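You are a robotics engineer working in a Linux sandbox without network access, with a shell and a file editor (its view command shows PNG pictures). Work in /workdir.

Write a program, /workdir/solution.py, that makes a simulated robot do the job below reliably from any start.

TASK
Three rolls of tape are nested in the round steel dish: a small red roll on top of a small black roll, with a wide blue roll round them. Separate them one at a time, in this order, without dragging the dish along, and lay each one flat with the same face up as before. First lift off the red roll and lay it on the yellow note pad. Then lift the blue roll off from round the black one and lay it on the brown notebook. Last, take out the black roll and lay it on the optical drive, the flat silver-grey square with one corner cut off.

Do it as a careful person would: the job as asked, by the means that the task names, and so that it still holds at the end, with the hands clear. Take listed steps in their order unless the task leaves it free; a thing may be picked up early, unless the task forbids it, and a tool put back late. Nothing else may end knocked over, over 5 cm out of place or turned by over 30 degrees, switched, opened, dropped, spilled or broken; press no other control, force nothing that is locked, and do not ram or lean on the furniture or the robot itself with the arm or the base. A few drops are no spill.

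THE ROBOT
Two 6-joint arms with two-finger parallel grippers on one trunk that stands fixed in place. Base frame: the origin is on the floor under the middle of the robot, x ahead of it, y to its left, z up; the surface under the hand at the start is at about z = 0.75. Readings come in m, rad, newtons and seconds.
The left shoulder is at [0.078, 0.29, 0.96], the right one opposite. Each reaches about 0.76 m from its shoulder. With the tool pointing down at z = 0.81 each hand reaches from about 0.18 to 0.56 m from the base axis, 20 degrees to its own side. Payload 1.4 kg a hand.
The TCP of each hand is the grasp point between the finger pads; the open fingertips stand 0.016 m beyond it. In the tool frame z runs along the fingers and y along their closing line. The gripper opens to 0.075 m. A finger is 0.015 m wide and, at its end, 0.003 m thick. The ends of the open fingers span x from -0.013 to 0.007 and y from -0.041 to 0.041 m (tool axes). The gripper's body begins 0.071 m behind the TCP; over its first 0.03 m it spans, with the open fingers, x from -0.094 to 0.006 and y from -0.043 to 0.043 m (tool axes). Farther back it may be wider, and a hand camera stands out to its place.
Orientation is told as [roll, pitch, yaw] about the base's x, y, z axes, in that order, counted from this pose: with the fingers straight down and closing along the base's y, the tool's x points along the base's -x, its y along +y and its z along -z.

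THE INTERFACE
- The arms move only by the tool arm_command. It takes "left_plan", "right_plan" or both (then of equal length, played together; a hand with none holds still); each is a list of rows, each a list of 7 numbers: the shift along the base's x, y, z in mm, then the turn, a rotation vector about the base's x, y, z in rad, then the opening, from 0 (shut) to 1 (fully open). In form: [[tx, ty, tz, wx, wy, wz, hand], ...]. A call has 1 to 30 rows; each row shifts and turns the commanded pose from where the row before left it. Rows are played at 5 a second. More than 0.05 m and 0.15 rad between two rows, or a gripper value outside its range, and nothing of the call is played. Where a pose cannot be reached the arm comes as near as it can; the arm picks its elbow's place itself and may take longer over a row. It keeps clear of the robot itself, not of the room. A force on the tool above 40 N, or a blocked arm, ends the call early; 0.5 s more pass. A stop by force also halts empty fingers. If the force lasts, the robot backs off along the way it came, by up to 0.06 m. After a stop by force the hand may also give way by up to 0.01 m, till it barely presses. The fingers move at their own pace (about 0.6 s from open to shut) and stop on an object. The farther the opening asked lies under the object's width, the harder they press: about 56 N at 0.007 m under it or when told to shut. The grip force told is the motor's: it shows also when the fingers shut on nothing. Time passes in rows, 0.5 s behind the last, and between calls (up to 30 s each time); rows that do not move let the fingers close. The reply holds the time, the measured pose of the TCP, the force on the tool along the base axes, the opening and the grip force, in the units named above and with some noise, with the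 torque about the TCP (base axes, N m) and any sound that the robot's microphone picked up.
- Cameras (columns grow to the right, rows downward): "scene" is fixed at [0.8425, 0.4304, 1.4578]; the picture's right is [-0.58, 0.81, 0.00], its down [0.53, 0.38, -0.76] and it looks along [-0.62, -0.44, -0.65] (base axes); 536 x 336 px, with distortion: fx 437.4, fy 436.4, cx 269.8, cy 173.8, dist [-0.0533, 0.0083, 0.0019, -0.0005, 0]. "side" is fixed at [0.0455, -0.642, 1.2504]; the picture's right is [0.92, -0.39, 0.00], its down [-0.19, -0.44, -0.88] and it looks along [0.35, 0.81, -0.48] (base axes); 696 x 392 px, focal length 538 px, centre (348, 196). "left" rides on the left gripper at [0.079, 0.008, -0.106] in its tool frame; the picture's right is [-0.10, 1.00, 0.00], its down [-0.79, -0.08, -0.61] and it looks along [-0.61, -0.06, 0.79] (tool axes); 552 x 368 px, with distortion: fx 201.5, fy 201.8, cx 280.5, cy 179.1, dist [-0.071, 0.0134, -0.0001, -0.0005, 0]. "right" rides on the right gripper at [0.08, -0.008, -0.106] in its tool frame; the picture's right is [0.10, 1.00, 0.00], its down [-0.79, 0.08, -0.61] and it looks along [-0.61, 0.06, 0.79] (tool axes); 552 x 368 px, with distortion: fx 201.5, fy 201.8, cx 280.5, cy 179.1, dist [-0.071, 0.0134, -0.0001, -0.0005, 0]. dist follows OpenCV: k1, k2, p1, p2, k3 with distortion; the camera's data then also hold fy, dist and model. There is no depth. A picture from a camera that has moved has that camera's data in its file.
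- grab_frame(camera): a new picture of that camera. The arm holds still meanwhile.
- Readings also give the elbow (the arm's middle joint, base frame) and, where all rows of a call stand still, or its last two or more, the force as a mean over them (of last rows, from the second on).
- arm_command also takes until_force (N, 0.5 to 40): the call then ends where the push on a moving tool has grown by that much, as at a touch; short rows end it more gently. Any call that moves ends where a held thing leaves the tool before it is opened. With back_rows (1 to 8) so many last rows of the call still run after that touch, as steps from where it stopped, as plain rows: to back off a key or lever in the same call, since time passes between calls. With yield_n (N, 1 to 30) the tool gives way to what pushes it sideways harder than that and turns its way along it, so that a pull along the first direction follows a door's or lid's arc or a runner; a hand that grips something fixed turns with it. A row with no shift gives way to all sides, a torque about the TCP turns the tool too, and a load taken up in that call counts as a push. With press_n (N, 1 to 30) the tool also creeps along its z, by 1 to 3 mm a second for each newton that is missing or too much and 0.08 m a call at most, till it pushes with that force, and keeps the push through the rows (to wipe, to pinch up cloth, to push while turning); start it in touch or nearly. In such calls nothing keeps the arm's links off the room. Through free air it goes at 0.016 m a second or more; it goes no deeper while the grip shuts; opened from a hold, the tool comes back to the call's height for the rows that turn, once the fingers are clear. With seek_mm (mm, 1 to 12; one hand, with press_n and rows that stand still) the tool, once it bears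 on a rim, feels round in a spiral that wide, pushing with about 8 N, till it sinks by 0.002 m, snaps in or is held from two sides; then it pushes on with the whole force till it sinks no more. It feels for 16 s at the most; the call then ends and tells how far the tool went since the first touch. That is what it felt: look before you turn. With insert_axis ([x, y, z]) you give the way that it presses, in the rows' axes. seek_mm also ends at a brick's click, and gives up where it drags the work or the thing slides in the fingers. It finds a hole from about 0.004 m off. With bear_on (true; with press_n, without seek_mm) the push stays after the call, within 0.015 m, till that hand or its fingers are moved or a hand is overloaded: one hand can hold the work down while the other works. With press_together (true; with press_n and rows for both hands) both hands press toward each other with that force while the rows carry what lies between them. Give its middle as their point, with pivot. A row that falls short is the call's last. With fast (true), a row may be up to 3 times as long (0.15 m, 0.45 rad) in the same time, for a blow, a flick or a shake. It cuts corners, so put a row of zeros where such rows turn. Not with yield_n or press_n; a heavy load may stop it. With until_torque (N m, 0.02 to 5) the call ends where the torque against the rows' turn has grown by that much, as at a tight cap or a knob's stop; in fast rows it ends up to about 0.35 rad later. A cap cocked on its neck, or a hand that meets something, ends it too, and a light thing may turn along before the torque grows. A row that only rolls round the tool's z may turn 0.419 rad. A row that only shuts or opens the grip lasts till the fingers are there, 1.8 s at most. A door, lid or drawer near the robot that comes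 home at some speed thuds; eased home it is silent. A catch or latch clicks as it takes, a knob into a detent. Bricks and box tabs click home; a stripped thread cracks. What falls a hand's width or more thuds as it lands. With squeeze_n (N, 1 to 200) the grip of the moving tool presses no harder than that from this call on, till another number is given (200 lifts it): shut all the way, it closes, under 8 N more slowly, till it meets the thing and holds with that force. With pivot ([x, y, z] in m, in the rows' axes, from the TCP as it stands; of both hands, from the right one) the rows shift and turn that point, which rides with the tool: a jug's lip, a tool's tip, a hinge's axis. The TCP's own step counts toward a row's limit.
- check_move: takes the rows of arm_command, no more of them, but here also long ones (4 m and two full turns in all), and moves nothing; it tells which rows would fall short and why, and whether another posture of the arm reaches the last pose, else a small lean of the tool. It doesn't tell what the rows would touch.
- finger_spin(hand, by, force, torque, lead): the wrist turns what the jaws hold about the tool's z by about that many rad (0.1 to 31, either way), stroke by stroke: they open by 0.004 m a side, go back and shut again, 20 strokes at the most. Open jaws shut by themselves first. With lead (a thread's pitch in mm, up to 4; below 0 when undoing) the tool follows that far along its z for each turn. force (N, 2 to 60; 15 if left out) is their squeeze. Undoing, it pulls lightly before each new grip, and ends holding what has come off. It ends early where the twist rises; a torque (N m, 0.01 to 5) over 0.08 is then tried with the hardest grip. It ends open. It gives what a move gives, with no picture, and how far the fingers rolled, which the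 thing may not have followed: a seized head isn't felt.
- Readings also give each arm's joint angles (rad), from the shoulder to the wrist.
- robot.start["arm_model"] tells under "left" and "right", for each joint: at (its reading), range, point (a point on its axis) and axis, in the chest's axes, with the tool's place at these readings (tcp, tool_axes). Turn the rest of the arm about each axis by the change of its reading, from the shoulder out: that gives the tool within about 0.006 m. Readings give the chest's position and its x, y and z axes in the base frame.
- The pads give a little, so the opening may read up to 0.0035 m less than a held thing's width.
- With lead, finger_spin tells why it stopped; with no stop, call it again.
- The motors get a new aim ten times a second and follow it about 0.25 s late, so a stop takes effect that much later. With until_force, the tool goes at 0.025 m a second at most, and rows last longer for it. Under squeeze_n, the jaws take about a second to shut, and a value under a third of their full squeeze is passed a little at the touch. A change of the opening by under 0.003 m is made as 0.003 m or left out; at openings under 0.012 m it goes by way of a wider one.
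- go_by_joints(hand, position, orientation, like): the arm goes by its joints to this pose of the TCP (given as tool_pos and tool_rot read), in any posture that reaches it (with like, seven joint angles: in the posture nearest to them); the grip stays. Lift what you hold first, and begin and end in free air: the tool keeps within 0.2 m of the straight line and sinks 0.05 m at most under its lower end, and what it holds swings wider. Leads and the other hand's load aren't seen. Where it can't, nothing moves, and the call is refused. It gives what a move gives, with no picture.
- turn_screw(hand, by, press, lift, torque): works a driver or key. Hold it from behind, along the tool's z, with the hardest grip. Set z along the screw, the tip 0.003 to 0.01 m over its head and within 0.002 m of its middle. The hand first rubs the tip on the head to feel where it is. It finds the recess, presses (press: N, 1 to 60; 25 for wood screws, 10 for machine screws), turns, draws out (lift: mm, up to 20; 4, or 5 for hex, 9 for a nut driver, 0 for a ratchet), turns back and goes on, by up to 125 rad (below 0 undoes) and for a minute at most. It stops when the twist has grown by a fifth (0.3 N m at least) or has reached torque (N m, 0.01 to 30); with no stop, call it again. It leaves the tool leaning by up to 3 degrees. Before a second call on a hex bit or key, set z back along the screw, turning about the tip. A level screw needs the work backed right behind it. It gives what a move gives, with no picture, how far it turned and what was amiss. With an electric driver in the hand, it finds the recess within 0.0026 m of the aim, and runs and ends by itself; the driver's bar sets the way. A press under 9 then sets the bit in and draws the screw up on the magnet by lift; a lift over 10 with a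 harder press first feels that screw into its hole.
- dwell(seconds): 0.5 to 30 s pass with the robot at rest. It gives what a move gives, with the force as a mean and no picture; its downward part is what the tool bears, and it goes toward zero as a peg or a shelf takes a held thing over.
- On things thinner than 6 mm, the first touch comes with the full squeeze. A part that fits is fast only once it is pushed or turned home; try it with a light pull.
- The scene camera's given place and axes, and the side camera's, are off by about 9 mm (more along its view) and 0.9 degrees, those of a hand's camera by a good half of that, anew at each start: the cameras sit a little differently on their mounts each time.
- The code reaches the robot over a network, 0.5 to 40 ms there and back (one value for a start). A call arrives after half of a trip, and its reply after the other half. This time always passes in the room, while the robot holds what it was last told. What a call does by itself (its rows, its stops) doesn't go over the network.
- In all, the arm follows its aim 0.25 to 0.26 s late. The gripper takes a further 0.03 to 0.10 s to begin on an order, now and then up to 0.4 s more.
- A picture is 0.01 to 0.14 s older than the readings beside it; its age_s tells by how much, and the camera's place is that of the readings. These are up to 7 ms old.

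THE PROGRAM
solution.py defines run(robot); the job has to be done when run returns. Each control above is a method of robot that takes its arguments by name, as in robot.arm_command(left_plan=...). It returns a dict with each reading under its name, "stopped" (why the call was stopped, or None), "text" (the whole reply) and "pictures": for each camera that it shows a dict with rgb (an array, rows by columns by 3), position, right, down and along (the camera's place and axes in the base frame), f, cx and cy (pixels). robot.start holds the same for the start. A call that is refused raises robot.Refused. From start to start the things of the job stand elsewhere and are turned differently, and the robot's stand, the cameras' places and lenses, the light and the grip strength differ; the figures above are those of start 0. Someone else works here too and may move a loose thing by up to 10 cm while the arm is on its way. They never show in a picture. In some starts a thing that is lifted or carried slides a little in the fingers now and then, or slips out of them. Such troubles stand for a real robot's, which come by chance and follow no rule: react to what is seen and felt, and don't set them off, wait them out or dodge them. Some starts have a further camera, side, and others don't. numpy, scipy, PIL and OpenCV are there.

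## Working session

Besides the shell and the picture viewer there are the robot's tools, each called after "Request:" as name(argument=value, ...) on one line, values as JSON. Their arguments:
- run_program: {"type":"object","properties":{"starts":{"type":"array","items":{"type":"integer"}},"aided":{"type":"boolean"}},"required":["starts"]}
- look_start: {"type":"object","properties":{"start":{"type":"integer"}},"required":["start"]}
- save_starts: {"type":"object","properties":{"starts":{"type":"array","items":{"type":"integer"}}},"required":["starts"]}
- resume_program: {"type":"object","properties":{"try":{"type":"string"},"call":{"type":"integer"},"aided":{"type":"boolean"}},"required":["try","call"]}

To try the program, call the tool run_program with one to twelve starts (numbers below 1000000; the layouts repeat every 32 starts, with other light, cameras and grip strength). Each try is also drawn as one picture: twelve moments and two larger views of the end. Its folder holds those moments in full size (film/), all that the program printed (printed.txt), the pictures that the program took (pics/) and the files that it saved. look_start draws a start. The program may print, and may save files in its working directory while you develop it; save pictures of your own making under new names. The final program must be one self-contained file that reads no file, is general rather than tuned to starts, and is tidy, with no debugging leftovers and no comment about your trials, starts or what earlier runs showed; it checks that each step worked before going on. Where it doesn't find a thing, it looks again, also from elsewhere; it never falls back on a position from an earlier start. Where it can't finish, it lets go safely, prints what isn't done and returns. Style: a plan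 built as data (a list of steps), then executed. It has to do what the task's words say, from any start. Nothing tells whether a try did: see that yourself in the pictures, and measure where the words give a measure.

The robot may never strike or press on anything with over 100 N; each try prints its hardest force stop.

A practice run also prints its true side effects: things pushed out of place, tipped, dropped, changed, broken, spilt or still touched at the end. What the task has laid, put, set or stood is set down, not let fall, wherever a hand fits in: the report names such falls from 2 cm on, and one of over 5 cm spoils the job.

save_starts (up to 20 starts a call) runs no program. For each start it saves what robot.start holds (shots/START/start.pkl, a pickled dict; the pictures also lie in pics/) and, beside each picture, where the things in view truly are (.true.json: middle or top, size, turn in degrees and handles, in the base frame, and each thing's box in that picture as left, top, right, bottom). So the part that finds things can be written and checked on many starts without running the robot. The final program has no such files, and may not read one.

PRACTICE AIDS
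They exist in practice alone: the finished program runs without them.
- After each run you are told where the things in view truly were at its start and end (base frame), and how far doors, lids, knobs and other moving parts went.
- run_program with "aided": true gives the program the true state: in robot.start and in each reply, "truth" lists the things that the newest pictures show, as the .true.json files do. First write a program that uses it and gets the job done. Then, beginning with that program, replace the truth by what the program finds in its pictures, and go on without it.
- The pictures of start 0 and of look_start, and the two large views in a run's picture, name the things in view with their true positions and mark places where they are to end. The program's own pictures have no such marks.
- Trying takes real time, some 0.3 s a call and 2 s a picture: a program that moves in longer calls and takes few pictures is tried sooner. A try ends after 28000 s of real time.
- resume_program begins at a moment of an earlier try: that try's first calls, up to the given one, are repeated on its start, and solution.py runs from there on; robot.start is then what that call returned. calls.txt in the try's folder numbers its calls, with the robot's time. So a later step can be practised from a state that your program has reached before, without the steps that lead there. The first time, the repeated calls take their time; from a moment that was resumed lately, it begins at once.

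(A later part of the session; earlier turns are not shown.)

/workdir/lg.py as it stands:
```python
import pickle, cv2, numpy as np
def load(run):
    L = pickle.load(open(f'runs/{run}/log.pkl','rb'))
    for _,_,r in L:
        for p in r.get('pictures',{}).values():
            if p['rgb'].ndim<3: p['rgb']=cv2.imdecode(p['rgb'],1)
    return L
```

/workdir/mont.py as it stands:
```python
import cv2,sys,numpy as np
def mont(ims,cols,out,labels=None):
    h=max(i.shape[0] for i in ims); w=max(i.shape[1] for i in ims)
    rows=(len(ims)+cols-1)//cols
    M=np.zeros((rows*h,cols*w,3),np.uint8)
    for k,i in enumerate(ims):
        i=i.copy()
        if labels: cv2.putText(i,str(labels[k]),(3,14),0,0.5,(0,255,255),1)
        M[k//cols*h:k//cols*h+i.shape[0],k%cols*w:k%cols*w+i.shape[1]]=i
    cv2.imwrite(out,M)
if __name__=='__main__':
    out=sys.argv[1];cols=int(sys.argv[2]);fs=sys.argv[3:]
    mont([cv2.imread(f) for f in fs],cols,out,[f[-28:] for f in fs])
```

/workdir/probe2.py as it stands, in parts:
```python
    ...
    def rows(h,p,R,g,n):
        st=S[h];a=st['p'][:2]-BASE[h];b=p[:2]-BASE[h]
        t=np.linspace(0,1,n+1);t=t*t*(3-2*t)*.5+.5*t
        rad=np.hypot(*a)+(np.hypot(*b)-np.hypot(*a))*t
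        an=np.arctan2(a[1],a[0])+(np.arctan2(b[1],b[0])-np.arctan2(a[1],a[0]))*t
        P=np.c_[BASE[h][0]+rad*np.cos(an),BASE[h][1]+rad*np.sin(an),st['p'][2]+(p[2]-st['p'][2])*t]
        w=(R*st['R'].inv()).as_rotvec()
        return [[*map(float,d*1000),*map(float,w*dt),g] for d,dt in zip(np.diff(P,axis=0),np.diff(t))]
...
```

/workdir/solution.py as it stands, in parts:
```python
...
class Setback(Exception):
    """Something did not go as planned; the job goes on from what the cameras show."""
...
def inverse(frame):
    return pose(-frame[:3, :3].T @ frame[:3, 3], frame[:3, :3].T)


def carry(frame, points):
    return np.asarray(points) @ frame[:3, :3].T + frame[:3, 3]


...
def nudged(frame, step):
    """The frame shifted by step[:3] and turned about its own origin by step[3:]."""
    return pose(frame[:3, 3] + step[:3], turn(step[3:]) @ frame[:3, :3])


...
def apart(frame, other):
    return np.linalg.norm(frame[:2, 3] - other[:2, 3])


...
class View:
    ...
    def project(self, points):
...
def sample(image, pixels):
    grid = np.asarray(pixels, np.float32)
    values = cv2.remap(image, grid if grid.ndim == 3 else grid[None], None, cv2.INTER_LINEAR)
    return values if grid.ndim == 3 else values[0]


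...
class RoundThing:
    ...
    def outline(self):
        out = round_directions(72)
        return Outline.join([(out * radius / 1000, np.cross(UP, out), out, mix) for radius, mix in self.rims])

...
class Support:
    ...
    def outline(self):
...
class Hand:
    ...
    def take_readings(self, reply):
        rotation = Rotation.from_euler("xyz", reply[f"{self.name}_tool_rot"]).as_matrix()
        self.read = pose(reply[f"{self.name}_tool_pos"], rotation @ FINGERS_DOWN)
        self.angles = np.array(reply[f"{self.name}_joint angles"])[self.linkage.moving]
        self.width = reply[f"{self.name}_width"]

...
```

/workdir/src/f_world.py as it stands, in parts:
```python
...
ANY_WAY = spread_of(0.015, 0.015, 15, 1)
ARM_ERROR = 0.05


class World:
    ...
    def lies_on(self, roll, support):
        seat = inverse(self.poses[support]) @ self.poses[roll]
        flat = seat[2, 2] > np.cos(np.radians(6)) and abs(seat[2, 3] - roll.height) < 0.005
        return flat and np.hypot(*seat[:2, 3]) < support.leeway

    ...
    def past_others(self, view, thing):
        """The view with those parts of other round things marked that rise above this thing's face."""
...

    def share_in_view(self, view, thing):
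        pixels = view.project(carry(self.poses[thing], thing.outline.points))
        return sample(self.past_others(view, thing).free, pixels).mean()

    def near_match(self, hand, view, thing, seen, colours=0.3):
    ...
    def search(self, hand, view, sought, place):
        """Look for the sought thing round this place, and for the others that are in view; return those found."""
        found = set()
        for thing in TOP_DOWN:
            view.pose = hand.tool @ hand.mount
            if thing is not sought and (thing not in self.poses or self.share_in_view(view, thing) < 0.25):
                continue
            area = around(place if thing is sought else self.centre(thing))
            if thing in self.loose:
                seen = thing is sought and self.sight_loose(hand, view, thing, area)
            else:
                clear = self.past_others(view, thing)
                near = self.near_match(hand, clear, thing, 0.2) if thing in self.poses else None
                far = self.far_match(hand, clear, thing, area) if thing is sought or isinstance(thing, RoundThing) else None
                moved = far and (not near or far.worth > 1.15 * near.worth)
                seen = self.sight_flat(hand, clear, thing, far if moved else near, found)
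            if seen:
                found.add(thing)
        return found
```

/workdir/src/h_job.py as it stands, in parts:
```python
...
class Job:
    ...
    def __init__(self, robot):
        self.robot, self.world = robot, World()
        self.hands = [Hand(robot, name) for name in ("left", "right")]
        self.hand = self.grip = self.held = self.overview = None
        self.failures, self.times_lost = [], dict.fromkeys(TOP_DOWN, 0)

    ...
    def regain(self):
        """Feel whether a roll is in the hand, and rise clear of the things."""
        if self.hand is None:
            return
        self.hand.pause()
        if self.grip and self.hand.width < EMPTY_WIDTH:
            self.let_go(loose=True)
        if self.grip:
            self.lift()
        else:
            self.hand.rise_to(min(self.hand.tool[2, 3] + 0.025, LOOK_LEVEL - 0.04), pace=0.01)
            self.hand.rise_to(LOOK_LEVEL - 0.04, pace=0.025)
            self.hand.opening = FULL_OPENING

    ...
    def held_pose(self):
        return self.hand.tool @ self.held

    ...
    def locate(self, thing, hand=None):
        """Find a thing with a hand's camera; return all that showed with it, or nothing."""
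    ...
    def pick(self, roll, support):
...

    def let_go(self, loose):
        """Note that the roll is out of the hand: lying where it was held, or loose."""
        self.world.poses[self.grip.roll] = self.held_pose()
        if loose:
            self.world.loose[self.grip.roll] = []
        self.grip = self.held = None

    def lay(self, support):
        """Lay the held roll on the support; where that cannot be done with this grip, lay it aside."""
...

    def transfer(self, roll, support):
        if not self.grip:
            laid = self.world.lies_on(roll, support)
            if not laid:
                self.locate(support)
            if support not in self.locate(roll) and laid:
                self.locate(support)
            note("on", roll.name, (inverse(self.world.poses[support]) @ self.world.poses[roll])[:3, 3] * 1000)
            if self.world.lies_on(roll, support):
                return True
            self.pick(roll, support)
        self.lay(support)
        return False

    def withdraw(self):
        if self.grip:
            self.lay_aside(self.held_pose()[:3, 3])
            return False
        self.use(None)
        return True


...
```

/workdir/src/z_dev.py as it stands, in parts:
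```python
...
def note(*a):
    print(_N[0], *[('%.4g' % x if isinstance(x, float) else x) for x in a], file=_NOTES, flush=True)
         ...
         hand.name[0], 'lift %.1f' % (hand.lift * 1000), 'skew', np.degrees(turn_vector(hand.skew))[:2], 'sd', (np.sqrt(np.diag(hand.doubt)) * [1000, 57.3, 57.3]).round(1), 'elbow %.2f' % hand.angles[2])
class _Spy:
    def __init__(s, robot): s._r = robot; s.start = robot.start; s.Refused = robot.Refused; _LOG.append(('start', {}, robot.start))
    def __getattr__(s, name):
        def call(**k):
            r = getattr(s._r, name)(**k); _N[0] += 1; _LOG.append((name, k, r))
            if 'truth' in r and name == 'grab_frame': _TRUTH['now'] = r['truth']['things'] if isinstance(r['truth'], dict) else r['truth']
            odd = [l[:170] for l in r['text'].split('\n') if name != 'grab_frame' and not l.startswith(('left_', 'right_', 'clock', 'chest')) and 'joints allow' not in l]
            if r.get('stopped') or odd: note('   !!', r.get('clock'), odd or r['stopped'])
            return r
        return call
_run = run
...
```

View /workdir/runs/016_start3/film.png

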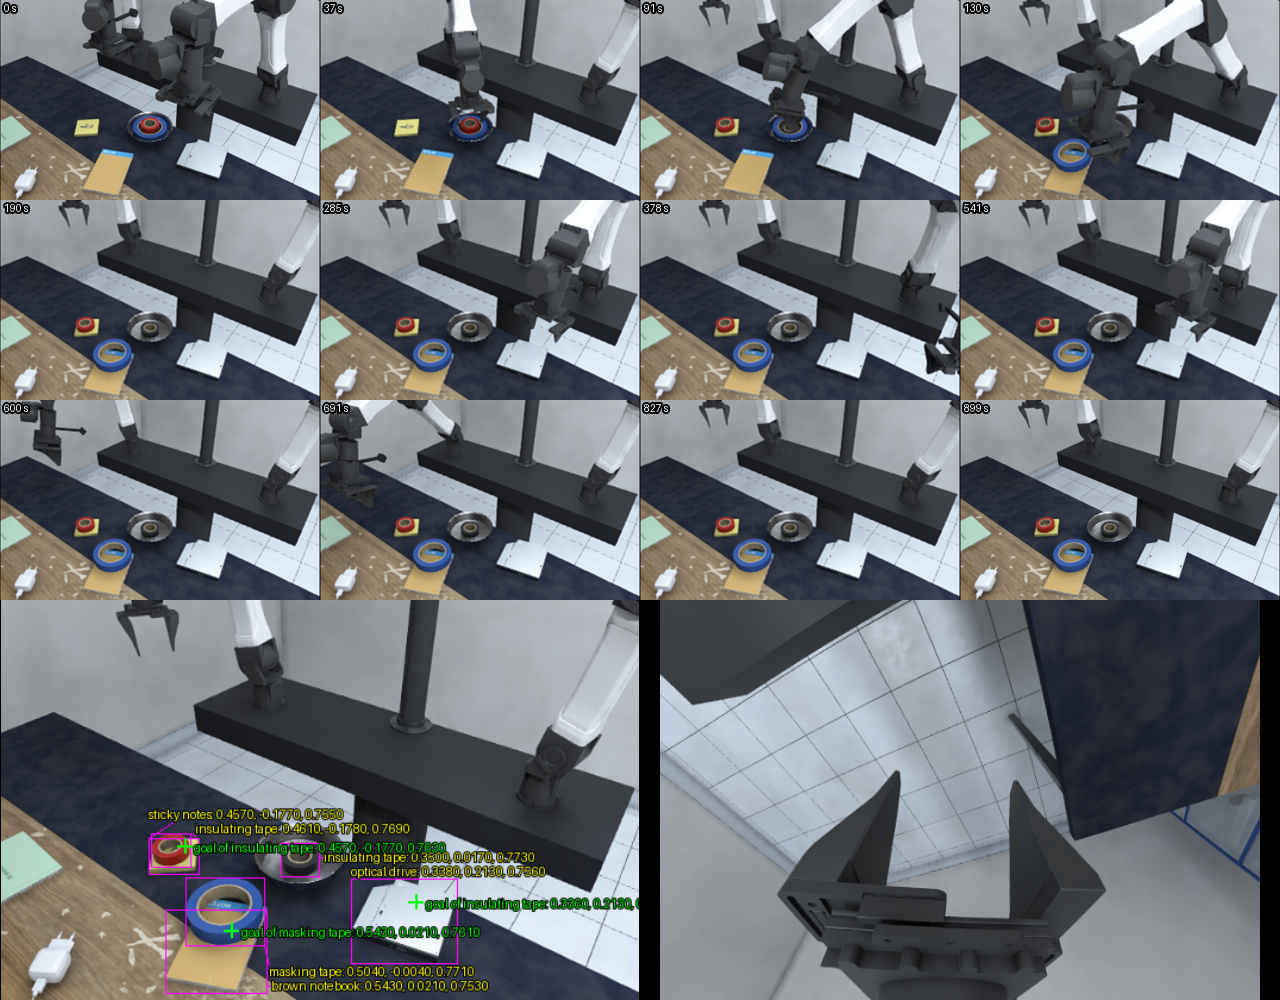

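```bash
cd /workdir && grep -n -A1 -E 'seat|touch|see optical' runs/016_start13/notes.txt | tail -42 | cut -c1-160; grep -A1 -E 'seat|touch|see yellow' runs/016_start3/notes.txt | head -30| cut -c1-160; grep -E 'seat|touch' runs/016_start8/notes.txt; ls runs/016_start3/ov | grep yellow | head -8; ls runs/016_start13/ov | grep optical | tail -8
```

```text
--
132:71   see optical drive [0.26 0.93 0.99]
133-71     at [0.546, 0.139, 0.763] tilt 0 err [-7.1 -8.9  0.5] r lift -5.0 skew [-1.14  1.67] sd [0.9 0.2 0.4] elbow 1.13
134:71 seat [ 0.  0. 25.] 0.2618
135-73   see blue roll [0.75 0.7  0.18]
--
151:84 touch [0.72 1.67 0.55]
152-90   see blue roll [1.   0.8  0.88]
--
158:90   see optical drive [0.79 0.98 1.  ]
159-90     at [0.549, 0.151, 0.763] tilt 0 err [-4.5  2.6  0.5] r lift -4.0 skew [-2.4   0.52] sd [1.1 0.2 0.3] elbow 0.87
--
168:95   see optical drive [1.   0.88 0.99]
169-95     at [0.551, 0.148, 0.763] tilt 0 err [-1.6 -0.1  0.5] l lift 2.3 skew [0.61 0.78] sd [1.2 0.3 0.4] elbow 1.18
--
176:97   see optical drive [0.41 0.96 1.  ]
177-97     at [0.552, 0.148, 0.763] tilt 0 err [-0.7 -0.4  0.5] l lift -3.9 skew [1.2  0.82] sd [1.9 0.4 0.5] elbow 0.89
--
200:116   see optical drive [1.   0.79 0.86]
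201-116     at [0.553, 0.147, 0.763] tilt 0 err [ 0.4 -1.   0.5] l lift -2.3 skew [0.   0.06] sd [1.1 0.3 0.4] elbow 1.84
202:116 seat [ 0.  0. 19.] 0
203-118   see black roll [1.   0.79 0.75]
--
205:118   see optical drive [0.67 0.92 0.93]
206-118     at [0.555, 0.149, 0.763] tilt 0 err [1.7 0.6 0.5] l lift 0.4 skew [-0.09  0.05] sd [0.7 0.3 0.6] elbow 1.50
--
209:120   see optical drive [0.7  0.92 0.73]
210-120     at [0.555, 0.148, 0.763] tilt 0 err [2.  0.1 0.5] l lift 0.5 skew [-0.13  0.1 ] sd [0.5 0.2 0.5] elbow 1.49
--
213:125   see optical drive [0.7  0.89 0.86]
214-125     at [0.555, 0.147, 0.763] tilt 0 err [ 2.  -1.3  0.5] l lift -0.0 skew [-0.1   0.13] sd [0.4 0.2 0.4] elbow 1.51
--
217:127   see optical drive [0.69 0.89 0.91]
218-127     at [0.554, 0.145, 0.763] tilt 0 err [ 0.7 -3.   0.5] l lift 0.4 skew [-0.13  0.05] sd [0.4 0.2 0.3] elbow 1.52
219:127 touch [2.02 0.82 0.69]
220-133   see red roll [1.   0.54 0.57]
--
230:133   see optical drive [1.   0.51 0.91]
231-133     at [0.544, 0.148, 0.763] tilt 0 err [-8.7  0.1  0.5] l lift -3.7 skew [-0.69  1.21] sd [1.  0.2 0.4] elbow 1.09
--
240:136   see optical drive [1.   0.54 0.76]
241-136     at [0.546, 0.146, 0.763] tilt 0 err [-6.8 -1.8  0.5] l lift -4.0 skew [-0.86  1.01] sd [0.9 0.3 0.4] elbow 1.02
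11   see yellow note pad [1.   0.9  0.89]
11   see brown notebook [1.   0.88 0.94]
--
13   see yellow note pad [1.   0.99 0.95]
13     at [0.457, -0.174, 0.76] tilt 0 err [-0.1  2.5  0. ] r lift -2.6 skew [-0.43  1.25] sd [0.9 0.3 0.4] elbow 1.67
--
15   see yellow note pad [0.47 0.99 0.93]
15     at [0.452, -0.17, 0.76] tilt 0 err [-4.9  6.6  0. ] r lift -6.0 skew [-1.56  0.9 ] sd [0.7 0.3 0.4] elbow 1.47
--
32   see yellow note pad [1.   0.98 0.94]
32     at [0.456, -0.173, 0.76] tilt 0 err [-1.2  3.7  0. ] r lift -3.9 skew [-1.07  1.27] sd [0.4 0.2 0.2] elbow 1.68
--
32 seat [ 0.  0. 19.] 0
34   see red roll [0.88 0.76 0.89]
--
34   see yellow note pad [0.64 0.98 0.96]
34     at [0.457, -0.176, 0.76] tilt 0 err [0.  0.7 0. ] r lift -4.2 skew [-0.99  1.3 ] sd [0.9 0.6 0.7] elbow 1.72
--
36   see yellow note pad [0.61 0.95 0.99]
36     at [0.456, -0.176, 0.76] tilt 0 err [-0.6  1.4  0. ] r lift -3.5 skew [-0.99  1.37] sd [0.8 0.6 0.7] elbow 1.76
--
40   see yellow note pad [0.54 0.97 0.98]
40     at [0.457, -0.175, 0.76] tilt 0 err [-0.1  1.6  0. ] r lift -3.6 skew [-0.97  1.39] sd [0.7 0.7 0.7] elbow 1.79
--
42   see yellow note pad [0.57 0.98 0.97]
42     at [0.456, -0.173, 0.76] tilt 0 err [-0.7  4.   0. ] r lift -3.3 skew [-0.96  1.47] sd [0.7 0.6 0.6] elbow 1.79
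42 touch [ 2.89 -1.63  0.57]
48   see red roll [1.   0.9  0.98]
--
48   see yellow note pad [0.64 0.99 1.  ]
33 seat [ 0.  0. 19.] 0
41 touch [1.97 0.01 0.64]
68 seat [-6.49  4.67 25.  ] 3.724
79 touch [2.04 2.98 3.69]
106 seat [ 0.  0. 19.] 0
116 touch [-0.16  1.05  1.61]
011_yellow.jpg
013_yellow.jpg
015_yellow.jpg
032_yellow.jpg
034_yellow.jpg
036_yellow.jpg
040_yellow.jpg
042_yellow.jpg
097_optical.jpg
116_optical.jpg
118_optical.jpg
120_optical.jpg
125_optical.jpg
127_optical.jpg
133_optical.jpg
136_optical.jpg
```

```bash
cd /workdir && python3 mont.py v/m.png 2 runs/016_start3/ov/032_yellow.jpg runs/016_start3/ov/048_yellow.jpg runs/016_start13/ov/127_optical.jpg runs/016_start13/ov/133_optical.jpg; sed -n '217,245p' runs/016_start13/notes.txt | cut -c1-150; python3 - <<'E'
from lg import *
L=load('016_start13')
for i in range(116,134):
    n,k,r=L[i]
    if 'truth' in r and n=='grab_frame':
        T=r['truth']['things'] if isinstance(r['truth'],dict) else r['truth']
        print(i,[(t['name'][:5],t['centre'],t['tilt']) for t in T if t['name'][:3] in('ins','opt')])
    elif n!='grab_frame': print(i,n,r['left_tool_pos'],r['left_width'],r['left_force'],len(k.get('left_plan',[])))
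E
```

```text
127   see optical drive [0.69 0.89 0.91]
127     at [0.554, 0.145, 0.763] tilt 0 err [ 0.7 -3.   0.5] l lift 0.4 skew [-0.13  0.05] sd [0.4 0.2 0.3] elbow 1.52
127 touch [2.02 0.82 0.69]
133   see red roll [1.   0.54 0.57]
133     at [0.445, -0.374, 0.779] tilt 0 err [-3.2  3.5  0.5] l lift 0.6 skew [-0.37  0.08] sd [2.2 0.3 0.7] elbow 1.09
133   see black roll [1.   0.82 0.77]
133     at [0.554, 0.152, 0.782] tilt 0 err [-6.1 -1.2  0.5] l lift -2.7 skew [-0.56  1.33] sd [1.3 0.3 0.6] elbow 1.09
133   see blue roll [0.38 0.71 0.47]
133     at [0.636, -0.117, 0.783] tilt 0 err [-12.3   6.9  -0.5] l lift -2.8 skew [-0.74  1.07] sd [1.4 0.3 0.5] elbow 1.09
133   see steel dish [1.   0.68 0.43]
133     at [0.446, -0.14, 0.792] tilt 0 err [-4.3  4.2 -0. ] l lift -3.0 skew [-0.65  0.94] sd [1.3 0.2 0.4] elbow 1.09
133   see yellow note pad [0.33 0.77 0.5 ]
133     at [0.443, -0.368, 0.76] tilt 0 err [-3.6  7.8  0. ] l lift -2.9 skew [-0.69  0.97] sd [1.4 0.2 0.4] elbow 1.09
133   see optical drive [1.   0.51 0.91]
133     at [0.544, 0.148, 0.763] tilt 0 err [-8.7  0.1  0.5] l lift -3.7 skew [-0.69  1.21] sd [1.  0.2 0.4] elbow 1.09
133 on black roll [ 1.08 10.27 19.  ]
136   see black roll [1.   0.88 0.81]
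136     at [0.555, 0.151, 0.782] tilt 0 err [-5.  -1.8  0.5] l lift -3.5 skew [-0.65  1.11] sd [1.1 0.5 0.5] elbow 1.02
136   see blue roll [1.   0.61 0.38]
136     at [0.64, -0.118, 0.783] tilt 0 err [-8.4  5.6 -0.5] l lift -3.9 skew [-0.69  0.82] sd [1.1 0.2 0.4] elbow 1.02
136   see steel dish None
136   see brown notebook [0.26 0.88 0.5 ]
136     at [0.641, -0.125, 0.758] tilt 0 err [-8.   1.1  1. ] l lift -3.7 skew [-0.76  0.8 ] sd [1.2 0.3 0.4] elbow 1.02
136   see optical drive [1.   0.54 0.76]
136     at [0.546, 0.146, 0.763] tilt 0 err [-6.8 -1.8  0.5] l lift -4.0 skew [-0.86  1.01] sd [0.9 0.3 0.4] elbow 1.02
136 on blue roll [-4.25 -5.11 25.  ]
141   see red roll [1.   0.82 0.93]
141     at [0.448, -0.38, 0.779] tilt 0 err [ 0.2 -2.8  0.5] r lift -5.0 skew [-1.88  0.96] sd [1.3 0.9 1. ] elbow 1.66
141   see blue roll [1.   0.72 0.64]
116 [('insul', [0.448, -0.377, 0.769], 0), ('insul', [0.438, 0.051, 0.81], 1), ('optic', [0.553, 0.148, 0.756], 0)]
117 arm_command [0.5456, 0.1468, 0.8335] 0.0591 [-5.2, 2.0, -0.6] 11
118 [('insul', [0.448, -0.377, 0.769], 0), ('insul', [0.55, 0.145, 0.818], 1), ('optic', [0.553, 0.148, 0.756], 0)]
119 arm_command [0.551, 0.1491, 0.8088] 0.0591 [-5.4, 1.4, 0.5] 5
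120 [('insul', [0.448, -0.377, 0.769], 0), ('insul', [0.555, 0.148, 0.793], 1), ('optic', [0.553, 0.148, 0.756], 0)]
121 arm_command [0.5493, 0.1509, 0.7911] 0.0591 [0.9, -0.6, 1.6] 5
122 arm_command [0.549, 0.1514, 0.7908] 0.0591 [1.4, -1.0, -1.5] 4
123 arm_command [0.5479, 0.1485, 0.7909] 0.0591 [2.3, -0.4, -1.5] 3
124 arm_command [0.5495, 0.1497, 0.7929] 0.0591 [-0.4, 0.0, -2.8] 4
125 [('insul', [0.448, -0.377, 0.769], 0), ('insul', [0.554, 0.149, 0.776], 1), ('optic', [0.553, 0.148, 0.756], 0)]
126 arm_command [0.5513, 0.1476, 0.7875] 0.0591 [-2.3, 1.2, 2.6] 12
127 [('insul', [0.448, -0.377, 0.769], 0), ('insul', [0.557, 0.149, 0.772], 0), ('optic', [0.553, 0.148, 0.756], 0)]
128 arm_command [0.5513, 0.1475, 0.7875] 0.0751 [-2.2, 0.4, 2.0] 3
129 dwell [0.5513, 0.1475, 0.7874] 0.0751 [-2.3, 1.4, 2.1] 0
130 arm_command [0.5499, 0.1481, 0.8072] 0.0751 [0.2, 0.0, -2.9] 8
131 arm_command [0.5526, 0.1478, 0.8402] 0.0751 [-1.2, 0.2, -2.5] 4
132 arm_command [0.5184, 0.1587, 0.8805] 0.0751 [-6.6, 1.8, -0.3] 9
133 [('insul', [0.448, -0.377, 0.769], 0), ('insul', [0.56, 0.153, 0.772], 0), ('optic', [0.553, 0.148, 0.756], 0)]
```

View /workdir/v/m.png

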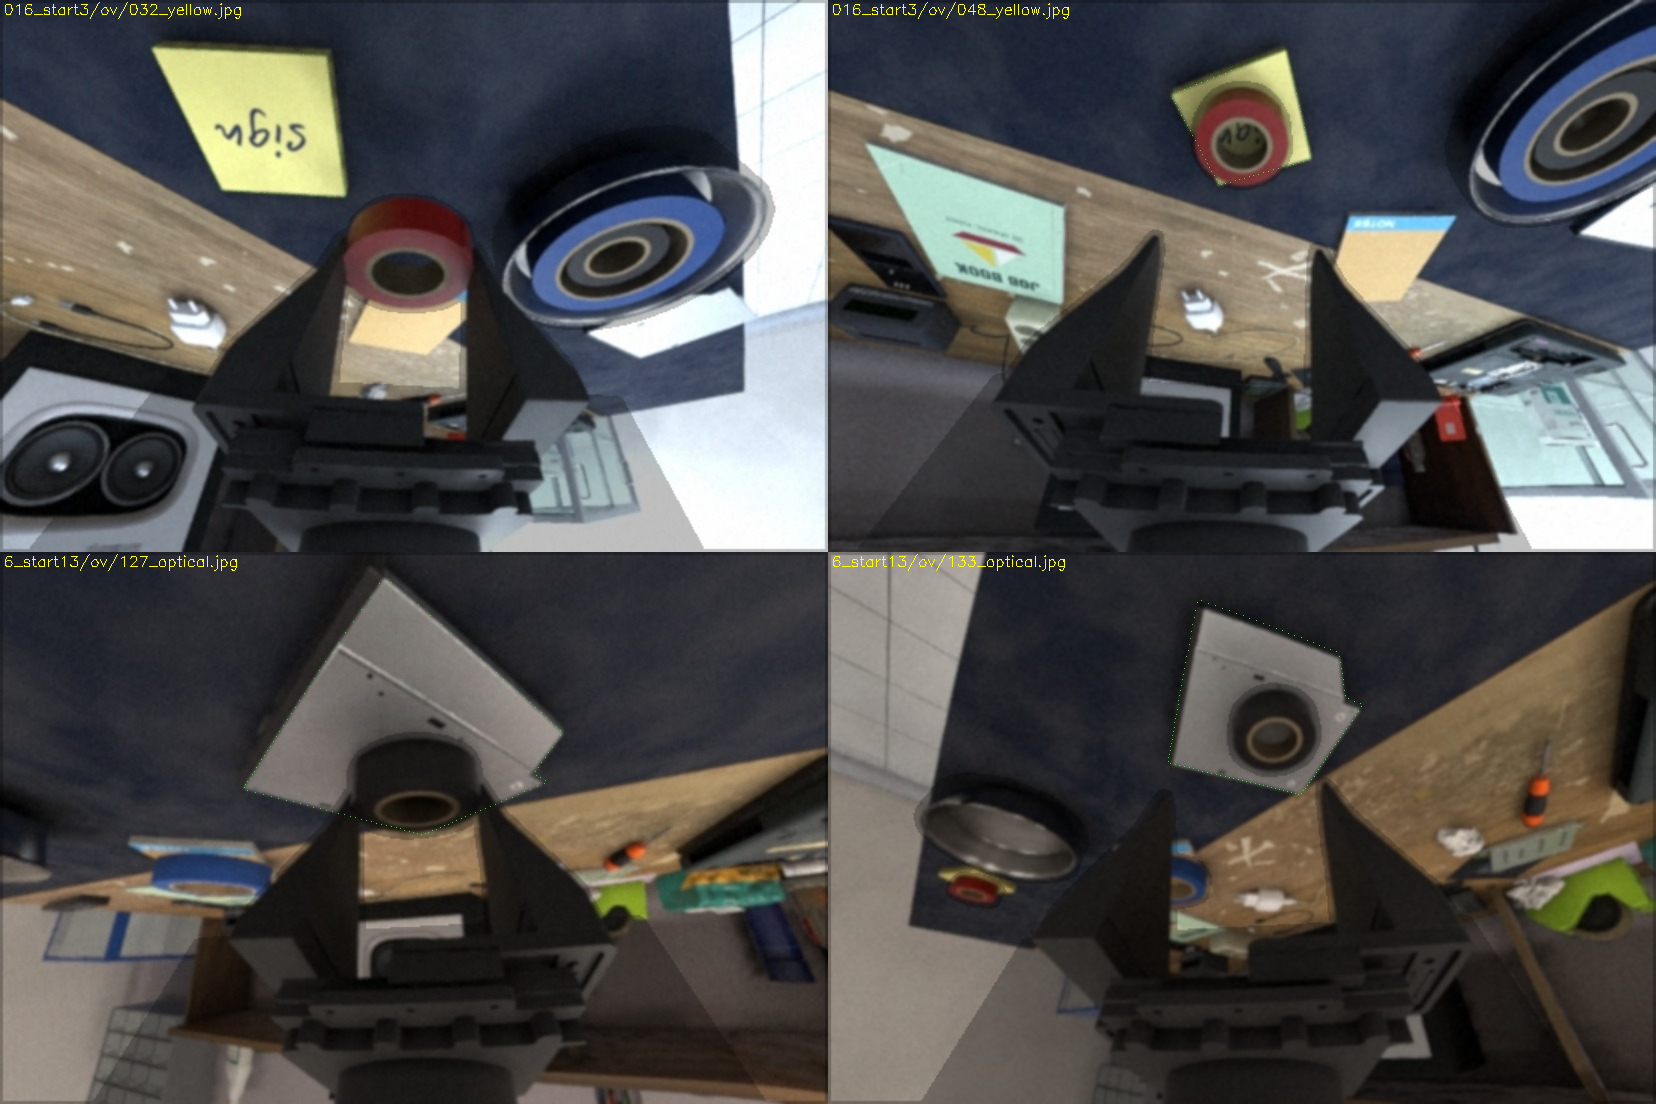

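```bash
cd /workdir && python3 - <<'E'
p='src/f_world.py'; s=open(p).read()
s=s.replace('''            view.pose = hand.tool @ hand.mount
            if thing is not sought and (thing not in self.poses or self.share_in_view(view, thing) < 0.25):
                continue
''','''            view.pose = hand.tool @ hand.mount
            if thing is not sought and not self.shows_nearby(view, thing):
                continue
            hand.doubt = hand.doubt + DOUBT_PER_THING
''')
s=s.replace('''    def share_in_view(self, view, thing):
        pixels = view.project(carry(self.poses[thing], thing.outline.points))
        return sample(self.past_others(view, thing).free, pixels).mean()
''','''    def shows_nearby(self, view, thing):
        if thing not in self.poses or apart(self.poses[thing], view.pose) > 0.33:
            return False
        pixels = view.project(carry(self.poses[thing], thing.outline.points))
        return sample(self.past_others(view, thing).free, pixels).mean() > 0.25
''')
s=s.replace("ARM_ERROR = 0.05\n","ARM_ERROR = 0.05\nDOUBT_PER_THING = np.diag([0.0015, 0.008, 0.008]) ** 2\n")
open(p,'w').write(s)
p='src/h_job.py'; s=open(p).read()
a=s.index('    def transfer('); b=s.index('    def withdraw(')
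s=s[:a]+'''    def transfer(self, roll, support):
        """A roll that fell is taken up again wherever it lies, so that it ends up set down."""
        if not self.grip:
            laid = self.world.lies_on(roll, support) and not self.dropped
            if not laid and not self.dropped:
                self.locate(support)
            if support not in self.locate(roll) and laid:
                self.locate(support)
            note("on", roll.name, (inverse(self.world.poses[support]) @ self.world.poses[roll])[:3, 3] * 1000)
            if laid and self.world.lies_on(roll, support):
                return True
            self.pick(roll, support)
        self.lay(support)
        return False

'''+s[b:]
s=s.replace('''        self.failures, self.times_lost = [], dict''','''        self.dropped, self.failures, self.times_lost = False, [], dict''')
s=s.replace('''    def let_go(self, loose):
        """Note that the roll is out of the hand: lying where it was held, or loose."""
        self.world.poses[self.grip.roll] = self.held_pose()
        if loose:
            self.world.loose[self.grip.roll] = []
        self.grip = self.held = None
''','''    def let_go(self, dropped):
        """Note that the roll is out of the hand: lying where it was held, or loose somewhere near."""
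        self.world.poses[self.grip.roll] = self.held_pose()
        if dropped:
            self.world.loose[self.grip.roll] = []
        self.grip, self.held, self.dropped = None, None, dropped
''').replace("let_go(loose=","let_go(dropped=")
open(p,'w').write(s)

p='src/z_dev.py'; s=open(p).read()
s=s.replace('''        def call(**k):
            r = getattr''','''        def call(**k):
            if name == 'arm_command' and _DROPS: s._drop(k)
            r = getattr''')
s=s.replace('''            if 'truth' in r and name''','''            if 'left_width' in r: s._last = r
            if 'truth' in r and name''')
s=s.replace('''class _Spy:
''','''_DROPS = 0
class _Spy:
    _dropped = ()
    def _drop(s, k):
        key = next(iter(k)); rows = k[key]; hand = key[:-5]
        if rows[0][6] or not hasattr(s, '_last') or s._last[hand + '_width'] < 0.01: return
        import sys; f = sys._getframe()
        while f and not isinstance(f.f_locals.get('self'), Job): f = f.f_back
        job = f.f_locals['self']; way = np.cumsum(np.hypot(*np.array(rows)[:, :2].T))
        if not job.grip or job.grip.roll in s._dropped or way[-1] < 30: return
        rng = np.random.default_rng(int(abs(s.start['left_tool_pos'][0]) * 1e4) + len(s._dropped) + 7 * _DROPS)
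        s._dropped += (job.grip.roll,)
        at = int(np.searchsorted(way, rng.uniform(0.0, min(way[-1], 130))))
        g = min(1.0, (s._last[hand + '_width'] + 0.014) / 0.075)
        rest = np.array(rows[at:])[:, :6]
        k[key] = rows[:at] + [[0] * 6 + [0]] * 2 + [[0] * 6 + [g]] * 4 + [[0] * 6 + [0]] * 5
        h = job.hand; aim = h.aim
        for r in rows[:at]: aim = nudged(aim, np.r_[np.array(r[:3]) / 1000, r[3:6]])
        note('DEV DROP', job.grip.roll.name, at); s._raise = (h, aim)
''')
s=s.replace('''            return r
        return call''','''            if getattr(s, '_raise', None):
                h, aim = s._raise; s._raise = None; h.take_readings(r); h.aim = aim; raise Setback('dev drop')
            return r
        return call''')
open(p,'w').write(s)
E
cat > build.sh <<'E'
#!/bin/bash
cd /workdir
if [ "$1" = final ]; then cat src/[a-y]_*.py | grep -vE '^\s*(note|show|report)\(' > solution.py; else cat src/[a-z]_*.py | sed "s/^_DROPS = 0/_DROPS = ${1:-0}/" > solution.py; fi
python3 -m py_compile solution.py
E
./build.sh 1
```

```text
(no output)
```

Request:
run_program(starts=[4,5,6,7], aided=true)

```text
start 4: the program crashed; ended at 5 s after 1 calls; force stops 0; side effects: none; picture: runs/017_start4/film.png
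truly, at the start (base frame, m): insulating tape middle [0.4, -0.12, 0.792], turned -90.0 degrees; sticky notes middle [0.458, -0.352, 0.755], turned -140.0 degrees; masking tape middle [0.4, -0.12, 0.776], turned -90.0 degrees; brown notebook middle [0.6, -0.098, 0.753], turned 38.0 degrees; insulating tape middle [0.4, -0.12, 0.773], turned -90.0 degrees; optical drive middle [0.393, 0.073, 0.756], turned -176.0 degrees; steel parts dish middle [0.4, -0.12, 0.771], turned -90.0 degrees; brown notebook cover middle [0.6, -0.098, 0.758], turned to -0.0 degrees (shut 0.0, open 180.0)
truly, at the end (base frame, m): insulating tape middle [0.4, -0.12, 0.792], turned -90.0 degrees; sticky notes middle [0.458, -0.352, 0.755], turned -140.0 degrees; masking tape middle [0.4, -0.12, 0.776], turned -90.0 degrees; brown notebook middle [0.6, -0.098, 0.753], turned 38.0 degrees; insulating tape middle [0.4, -0.12, 0.773], turned -90.0 degrees; optical drive middle [0.393, 0.073, 0.756], turned -176.0 degrees; steel parts dish middle [0.4, -0.12, 0.771], turned -90.0 degrees; brown notebook cover middle [0.6, -0.098, 0.758], turned to -0.0 degrees (shut 0.0, open 180.0)
truly, parts that move: brown notebook cover turns from 0 (shut) to 180 (open) degrees: -0 at the start, -0 to -0 on the way, -0 at the end
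Traceback (most recent call last):
  File "solution.py", line 1409, in run
    try: _run(_Spy(robot))
         ~~~~^^^^^^^^^^^^^
  File "solution.py", line 1346, in run
    while undone and carry_out(job, undone[0]):
                     ~~~~~~~~~^^^^^^^^^^^^^^^^
  File "solution.py", line 1336, in carry_out
    if step.action(job, *step.things):
       ~~~~~~~~~~~^^^^^^^^^^^^^^^^^^^
  File "solution.py", line 1269, in prepare
    self.park(hand, heading_degrees)
    ~~~~~~~~~^^^^^^^^^^^^^^^^^^^^^^^
  File "solution.py", line 1041, in park
    hand.move(tool_pose([0.13, side * 0.57, TABLE + 0.21], side * np.radians(heading_degrees), 0), pace=0.045)
    ~~~~~~~~~^^^^^^^^^^^^^^^^^^^^^^^^^^^^^^^^^^^^^^^^^^^^^^^^^^^^^^^^^^^^^^^^^^^^^^^^^^^^^^^^^^^^^^^^^^^^^^^^^
  File "solution.py", line 653, in move
    self.sweep(target, pace)
    ~~~~~~~~~~^^^^^^^^^^^^^^
  File "solution.py", line 641, in sweep
    self.play(aims)
    ~~~~~~~~~^^^^^^
  File "solution.py", line 614, in play
    reply = self.robot.arm_command(**{f"{self.name}_plan": rows})
  File "solution.py", line 1404, in call
    h, aim = s._raise; s._raise = None; h.take_readings(r); h.aim = aim; raise Setback('dev drop')
    ^^^^^^
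TypeError: cannot unpack non-iterable function object

start 5: the program crashed; ended at 5 s after 1 calls; force stops 0; side effects: none; picture: runs/017_start5/film.png
truly, at the start (base frame, m): insulating tape middle [0.35, -0.131, 0.792], turned -90.0 degrees; sticky notes middle [0.47, -0.397, 0.755], turned 6.0 degrees; masking tape middle [0.35, -0.131, 0.776], turned -90.0 degrees; brown notebook middle [0.537, -0.112, 0.753], turned 160.0 degrees; insulating tape middle [0.35, -0.131, 0.773], turned -90.0 degrees; optical drive middle [0.538, 0.1, 0.756], turned 50.0 degrees; steel parts dish middle [0.35, -0.131, 0.771], turned -90.0 degrees; brown notebook cover middle [0.537, -0.112, 0.758], turned to -0.0 degrees (shut 0.0, open 180.0); green notebook cover middle [0.689, -0.336, 0.757], turned to -0.0 degrees (shut 0.0, open 180.0); green notebook middle [0.689, -0.335, 0.753], turned -94.0 degrees
truly, at the end (base frame, m): insulating tape middle [0.35, -0.131, 0.792], turned -90.0 degrees; sticky notes middle [0.47, -0.397, 0.755], turned 6.0 degrees; masking tape middle [0.35, -0.131, 0.776], turned -90.0 degrees; brown notebook middle [0.537, -0.112, 0.753], turned 160.0 degrees; insulating tape middle [0.35, -0.131, 0.773], turned -90.0 degrees; optical drive middle [0.538, 0.1, 0.756], turned 50.0 degrees; steel parts dish middle [0.35, -0.131, 0.771], turned -90.0 degrees; brown notebook cover middle [0.537, -0.112, 0.758], turned to -0.0 degrees (shut 0.0, open 180.0); green notebook cover middle [0.689, -0.336, 0.757], turned to -0.0 degrees (shut 0.0, open 180.0); green notebook middle [0.689, -0.335, 0.753], turned -94.0 degrees
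truly, parts that move: brown notebook cover turns from 0 (shut) to 180 (open) degrees: -0 at the start, -0 to -0 on the way, -0 at the end; green notebook cover turns from 0 (shut) to 180 (open) degrees: -0 at the start, -0 to -0 on the way, -0 at the end
Traceback (most recent call last):
  File "solution.py", line 1409, in run
    try: _run(_Spy(robot))
         ~~~~^^^^^^^^^^^^^
  File "solution.py", line 1346, in run
    while undone and carry_out(job, undone[0]):
                     ~~~~~~~~~^^^^^^^^^^^^^^^^
  File "solution.py", line 1336, in carry_out
    if step.action(job, *step.things):
       ~~~~~~~~~~~^^^^^^^^^^^^^^^^^^^
  File "solution.py", line 1269, in prepare
    self.park(hand, heading_degrees)
    ~~~~~~~~~^^^^^^^^^^^^^^^^^^^^^^^
  File "solution.py", line 1041, in park
    hand.move(tool_pose([0.13, side * 0.57, TABLE + 0.21], side * np.radians(heading_degrees), 0), pace=0.045)
    ~~~~~~~~~^^^^^^^^^^^^^^^^^^^^^^^^^^^^^^^^^^^^^^^^^^^^^^^^^^^^^^^^^^^^^^^^^^^^^^^^^^^^^^^^^^^^^^^^^^^^^^^^^
  File "solution.py", line 653, in move
    self.sweep(target, pace)
    ~~~~~~~~~~^^^^^^^^^^^^^^
  File "solution.py", line 641, in sweep
    self.play(aims)
    ~~~~~~~~~^^^^^^
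  File "solution.py", line 614, in play
    reply = self.robot.arm_command(**{f"{self.name}_plan": rows})
  File "solution.py", line 1404, in call
    h, aim = s._raise; s._raise = None; h.take_readings(r); h.aim = aim; raise Setback('dev drop')
    ^^^^^^
TypeError: cannot unpack non-iterable function object

start 6: the program crashed; ended at 5 s after 1 calls; force stops 0; side effects: none; picture: runs/017_start6/film.png
truly, at the start (base frame, m): insulating tape middle [0.35, -0.116, 0.792], turned -90.0 degrees; sticky notes middle [0.448, -0.308, 0.755], turned 142.0 degrees; masking tape middle [0.35, -0.116, 0.776], turned -90.0 degrees; brown notebook middle [0.507, -0.096, 0.753], turned 172.0 degrees; insulating tape middle [0.35, -0.116, 0.773], turned -90.0 degrees; optical drive middle [0.314, 0.107, 0.756], turned -2.0 degrees; steel parts dish middle [0.35, -0.116, 0.771], turned -90.0 degrees; brown notebook cover middle [0.506, -0.096, 0.758], turned to -0.0 degrees (shut 0.0, open 180.0); green notebook cover middle [0.689, -0.286, 0.757], turned to -0.0 degrees (shut 0.0, open 180.0); green notebook middle [0.689, -0.285, 0.753], turned -94.0 degrees; laptop battery middle [0.62, -0.6, 0.759], turned -85.0 degrees
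truly, at the end (base frame, m): insulating tape middle [0.35, -0.116, 0.792], turned -90.0 degrees; sticky notes middle [0.448, -0.308, 0.755], turned 142.0 degrees; masking tape middle [0.35, -0.116, 0.776], turned -90.0 degrees; brown notebook middle [0.507, -0.096, 0.753], turned 172.0 degrees; insulating tape middle [0.35, -0.116, 0.773], turned -90.0 degrees; optical drive middle [0.314, 0.107, 0.756], turned -2.0 degrees; steel parts dish middle [0.35, -0.116, 0.771], turned -90.0 degrees; brown notebook cover middle [0.506, -0.096, 0.758], turned to -0.0 degrees (shut 0.0, open 180.0); green notebook cover middle [0.689, -0.286, 0.757], turned to -0.0 degrees (shut 0.0, open 180.0); green notebook middle [0.689, -0.285, 0.753], turned -94.0 degrees; laptop battery middle [0.62, -0.6, 0.759], turned -85.0 degrees
truly, parts that move: brown notebook cover turns from 0 (shut) to 180 (open) degrees: -0 at the start, -0 to -0 on the way, -0 at the end; green notebook cover turns from 0 (shut) to 180 (open) degrees: -0 at the start, -0 to -0 on the way, -0 at the end
Traceback (most recent call last):
  File "solution.py", line 1409, in run
    try: _run(_Spy(robot))
         ~~~~^^^^^^^^^^^^^
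  File "solution.py", line 1346, in run
    while undone and carry_out(job, undone[0]):
                     ~~~~~~~~~^^^^^^^^^^^^^^^^
  File "solution.py", line 1336, in carry_out
    if step.action(job, *step.things):
       ~~~~~~~~~~~^^^^^^^^^^^^^^^^^^^
  File "solution.py", line 1269, in prepare
    self.park(hand, heading_degrees)
    ~~~~~~~~~^^^^^^^^^^^^^^^^^^^^^^^
  File "solution.py", line 1041, in park
    hand.move(tool_pose([0.13, side * 0.57, TABLE + 0.21], side * np.radians(heading_degrees), 0), pace=0.045)
    ~~~~~~~~~^^^^^^^^^^^^^^^^^^^^^^^^^^^^^^^^^^^^^^^^^^^^^^^^^^^^^^^^^^^^^^^^^^^^^^^^^^^^^^^^^^^^^^^^^^^^^^^^^
  File "solution.py", line 653, in move
    self.sweep(target, pace)
    ~~~~~~~~~~^^^^^^^^^^^^^^
  File "solution.py", line 641, in sweep
    self.play(aims)
    ~~~~~~~~~^^^^^^
  File "solution.py", line 614, in play
    reply = self.robot.arm_command(**{f"{self.name}_plan": rows})
  File "solution.py", line 1404, in call
    h, aim = s._raise; s._raise = None; h.take_readings(r); h.aim = aim; raise Setback('dev drop')
    ^^^^^^
TypeError: cannot unpack non-iterable function object

start 7: the program crashed; ended at 6 s after 1 calls; force stops 0; side effects: none; picture: runs/017_start7/film.png
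truly, at the start (base frame, m): insulating tape middle [0.4, -0.146, 0.792], turned -90.0 degrees; sticky notes middle [0.486, -0.329, 0.755], turned 133.0 degrees; masking tape middle [0.4, -0.146, 0.776], turned -90.0 degrees; brown notebook middle [0.544, -0.151, 0.753], turned -4.0 degrees; insulating tape middle [0.4, -0.146, 0.773], turned -90.0 degrees; optical drive middle [0.589, 0.062, 0.756], turned 100.0 degrees; steel parts dish middle [0.4, -0.146, 0.771], turned -90.0 degrees; brown notebook cover middle [0.544, -0.151, 0.758], turned to -0.0 degrees (shut 0.0, open 180.0)
truly, at the end (base frame, m): insulating tape middle [0.4, -0.146, 0.792], turned -90.0 degrees; sticky notes middle [0.486, -0.329, 0.755], turned 133.0 degrees; masking tape middle [0.4, -0.146, 0.776], turned -90.0 degrees; brown notebook middle [0.544, -0.151, 0.753], turned -4.0 degrees; insulating tape middle [0.4, -0.146, 0.773], turned -90.0 degrees; optical drive middle [0.589, 0.062, 0.756], turned 100.0 degrees; steel parts dish middle [0.4, -0.146, 0.771], turned -90.0 degrees; brown notebook cover middle [0.544, -0.151, 0.758], turned to -0.0 degrees (shut 0.0, open 180.0)
truly, parts that move: brown notebook cover turns from 0 (shut) to 180 (open) degrees: -0 at the start, -0 to -0 on the way, -0 at the end
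Traceback (most recent call last):
  File "solution.py", line 1409, in run
    try: _run(_Spy(robot))
         ~~~~^^^^^^^^^^^^^
  File "solution.py", line 1346, in run
    while undone and carry_out(job, undone[0]):
                     ~~~~~~~~~^^^^^^^^^^^^^^^^
  File "solution.py", line 1336, in carry_out
    if step.action(job, *step.things):
       ~~~~~~~~~~~^^^^^^^^^^^^^^^^^^^
  File "solution.py", line 1269, in prepare
    self.park(hand, heading_degrees)
    ~~~~~~~~~^^^^^^^^^^^^^^^^^^^^^^^
  File "solution.py", line 1041, in park
    hand.move(tool_pose([0.13, side * 0.57, TABLE + 0.21], side * np.radians(heading_degrees), 0), pace=0.045)
    ~~~~~~~~~^^^^^^^^^^^^^^^^^^^^^^^^^^^^^^^^^^^^^^^^^^^^^^^^^^^^^^^^^^^^^^^^^^^^^^^^^^^^^^^^^^^^^^^^^^^^^^^^^
  File "solution.py", line 653, in move
    self.sweep(target, pace)
    ~~~~~~~~~~^^^^^^^^^^^^^^
  File "solution.py", line 641, in sweep
    self.play(aims)
    ~~~~~~~~~^^^^^^
  File "solution.py", line 614, in play
    reply = self.robot.arm_command(**{f"{self.name}_plan": rows})
  File "solution.py", line 1404, in call
    h, aim = s._raise; s._raise = None; h.take_readings(r); h.aim = aim; raise Setback('dev drop')
    ^^^^^^
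TypeError: cannot unpack non-iterable function object
```

```bash
cd /workdir && sed -i "s/^    _dropped = ()/    _dropped = (); _raise = None; _last = None/; s/not hasattr(s, '_last')/not s._last/" src/z_dev.py && ./build.sh 1
```

```text
(no output)
```

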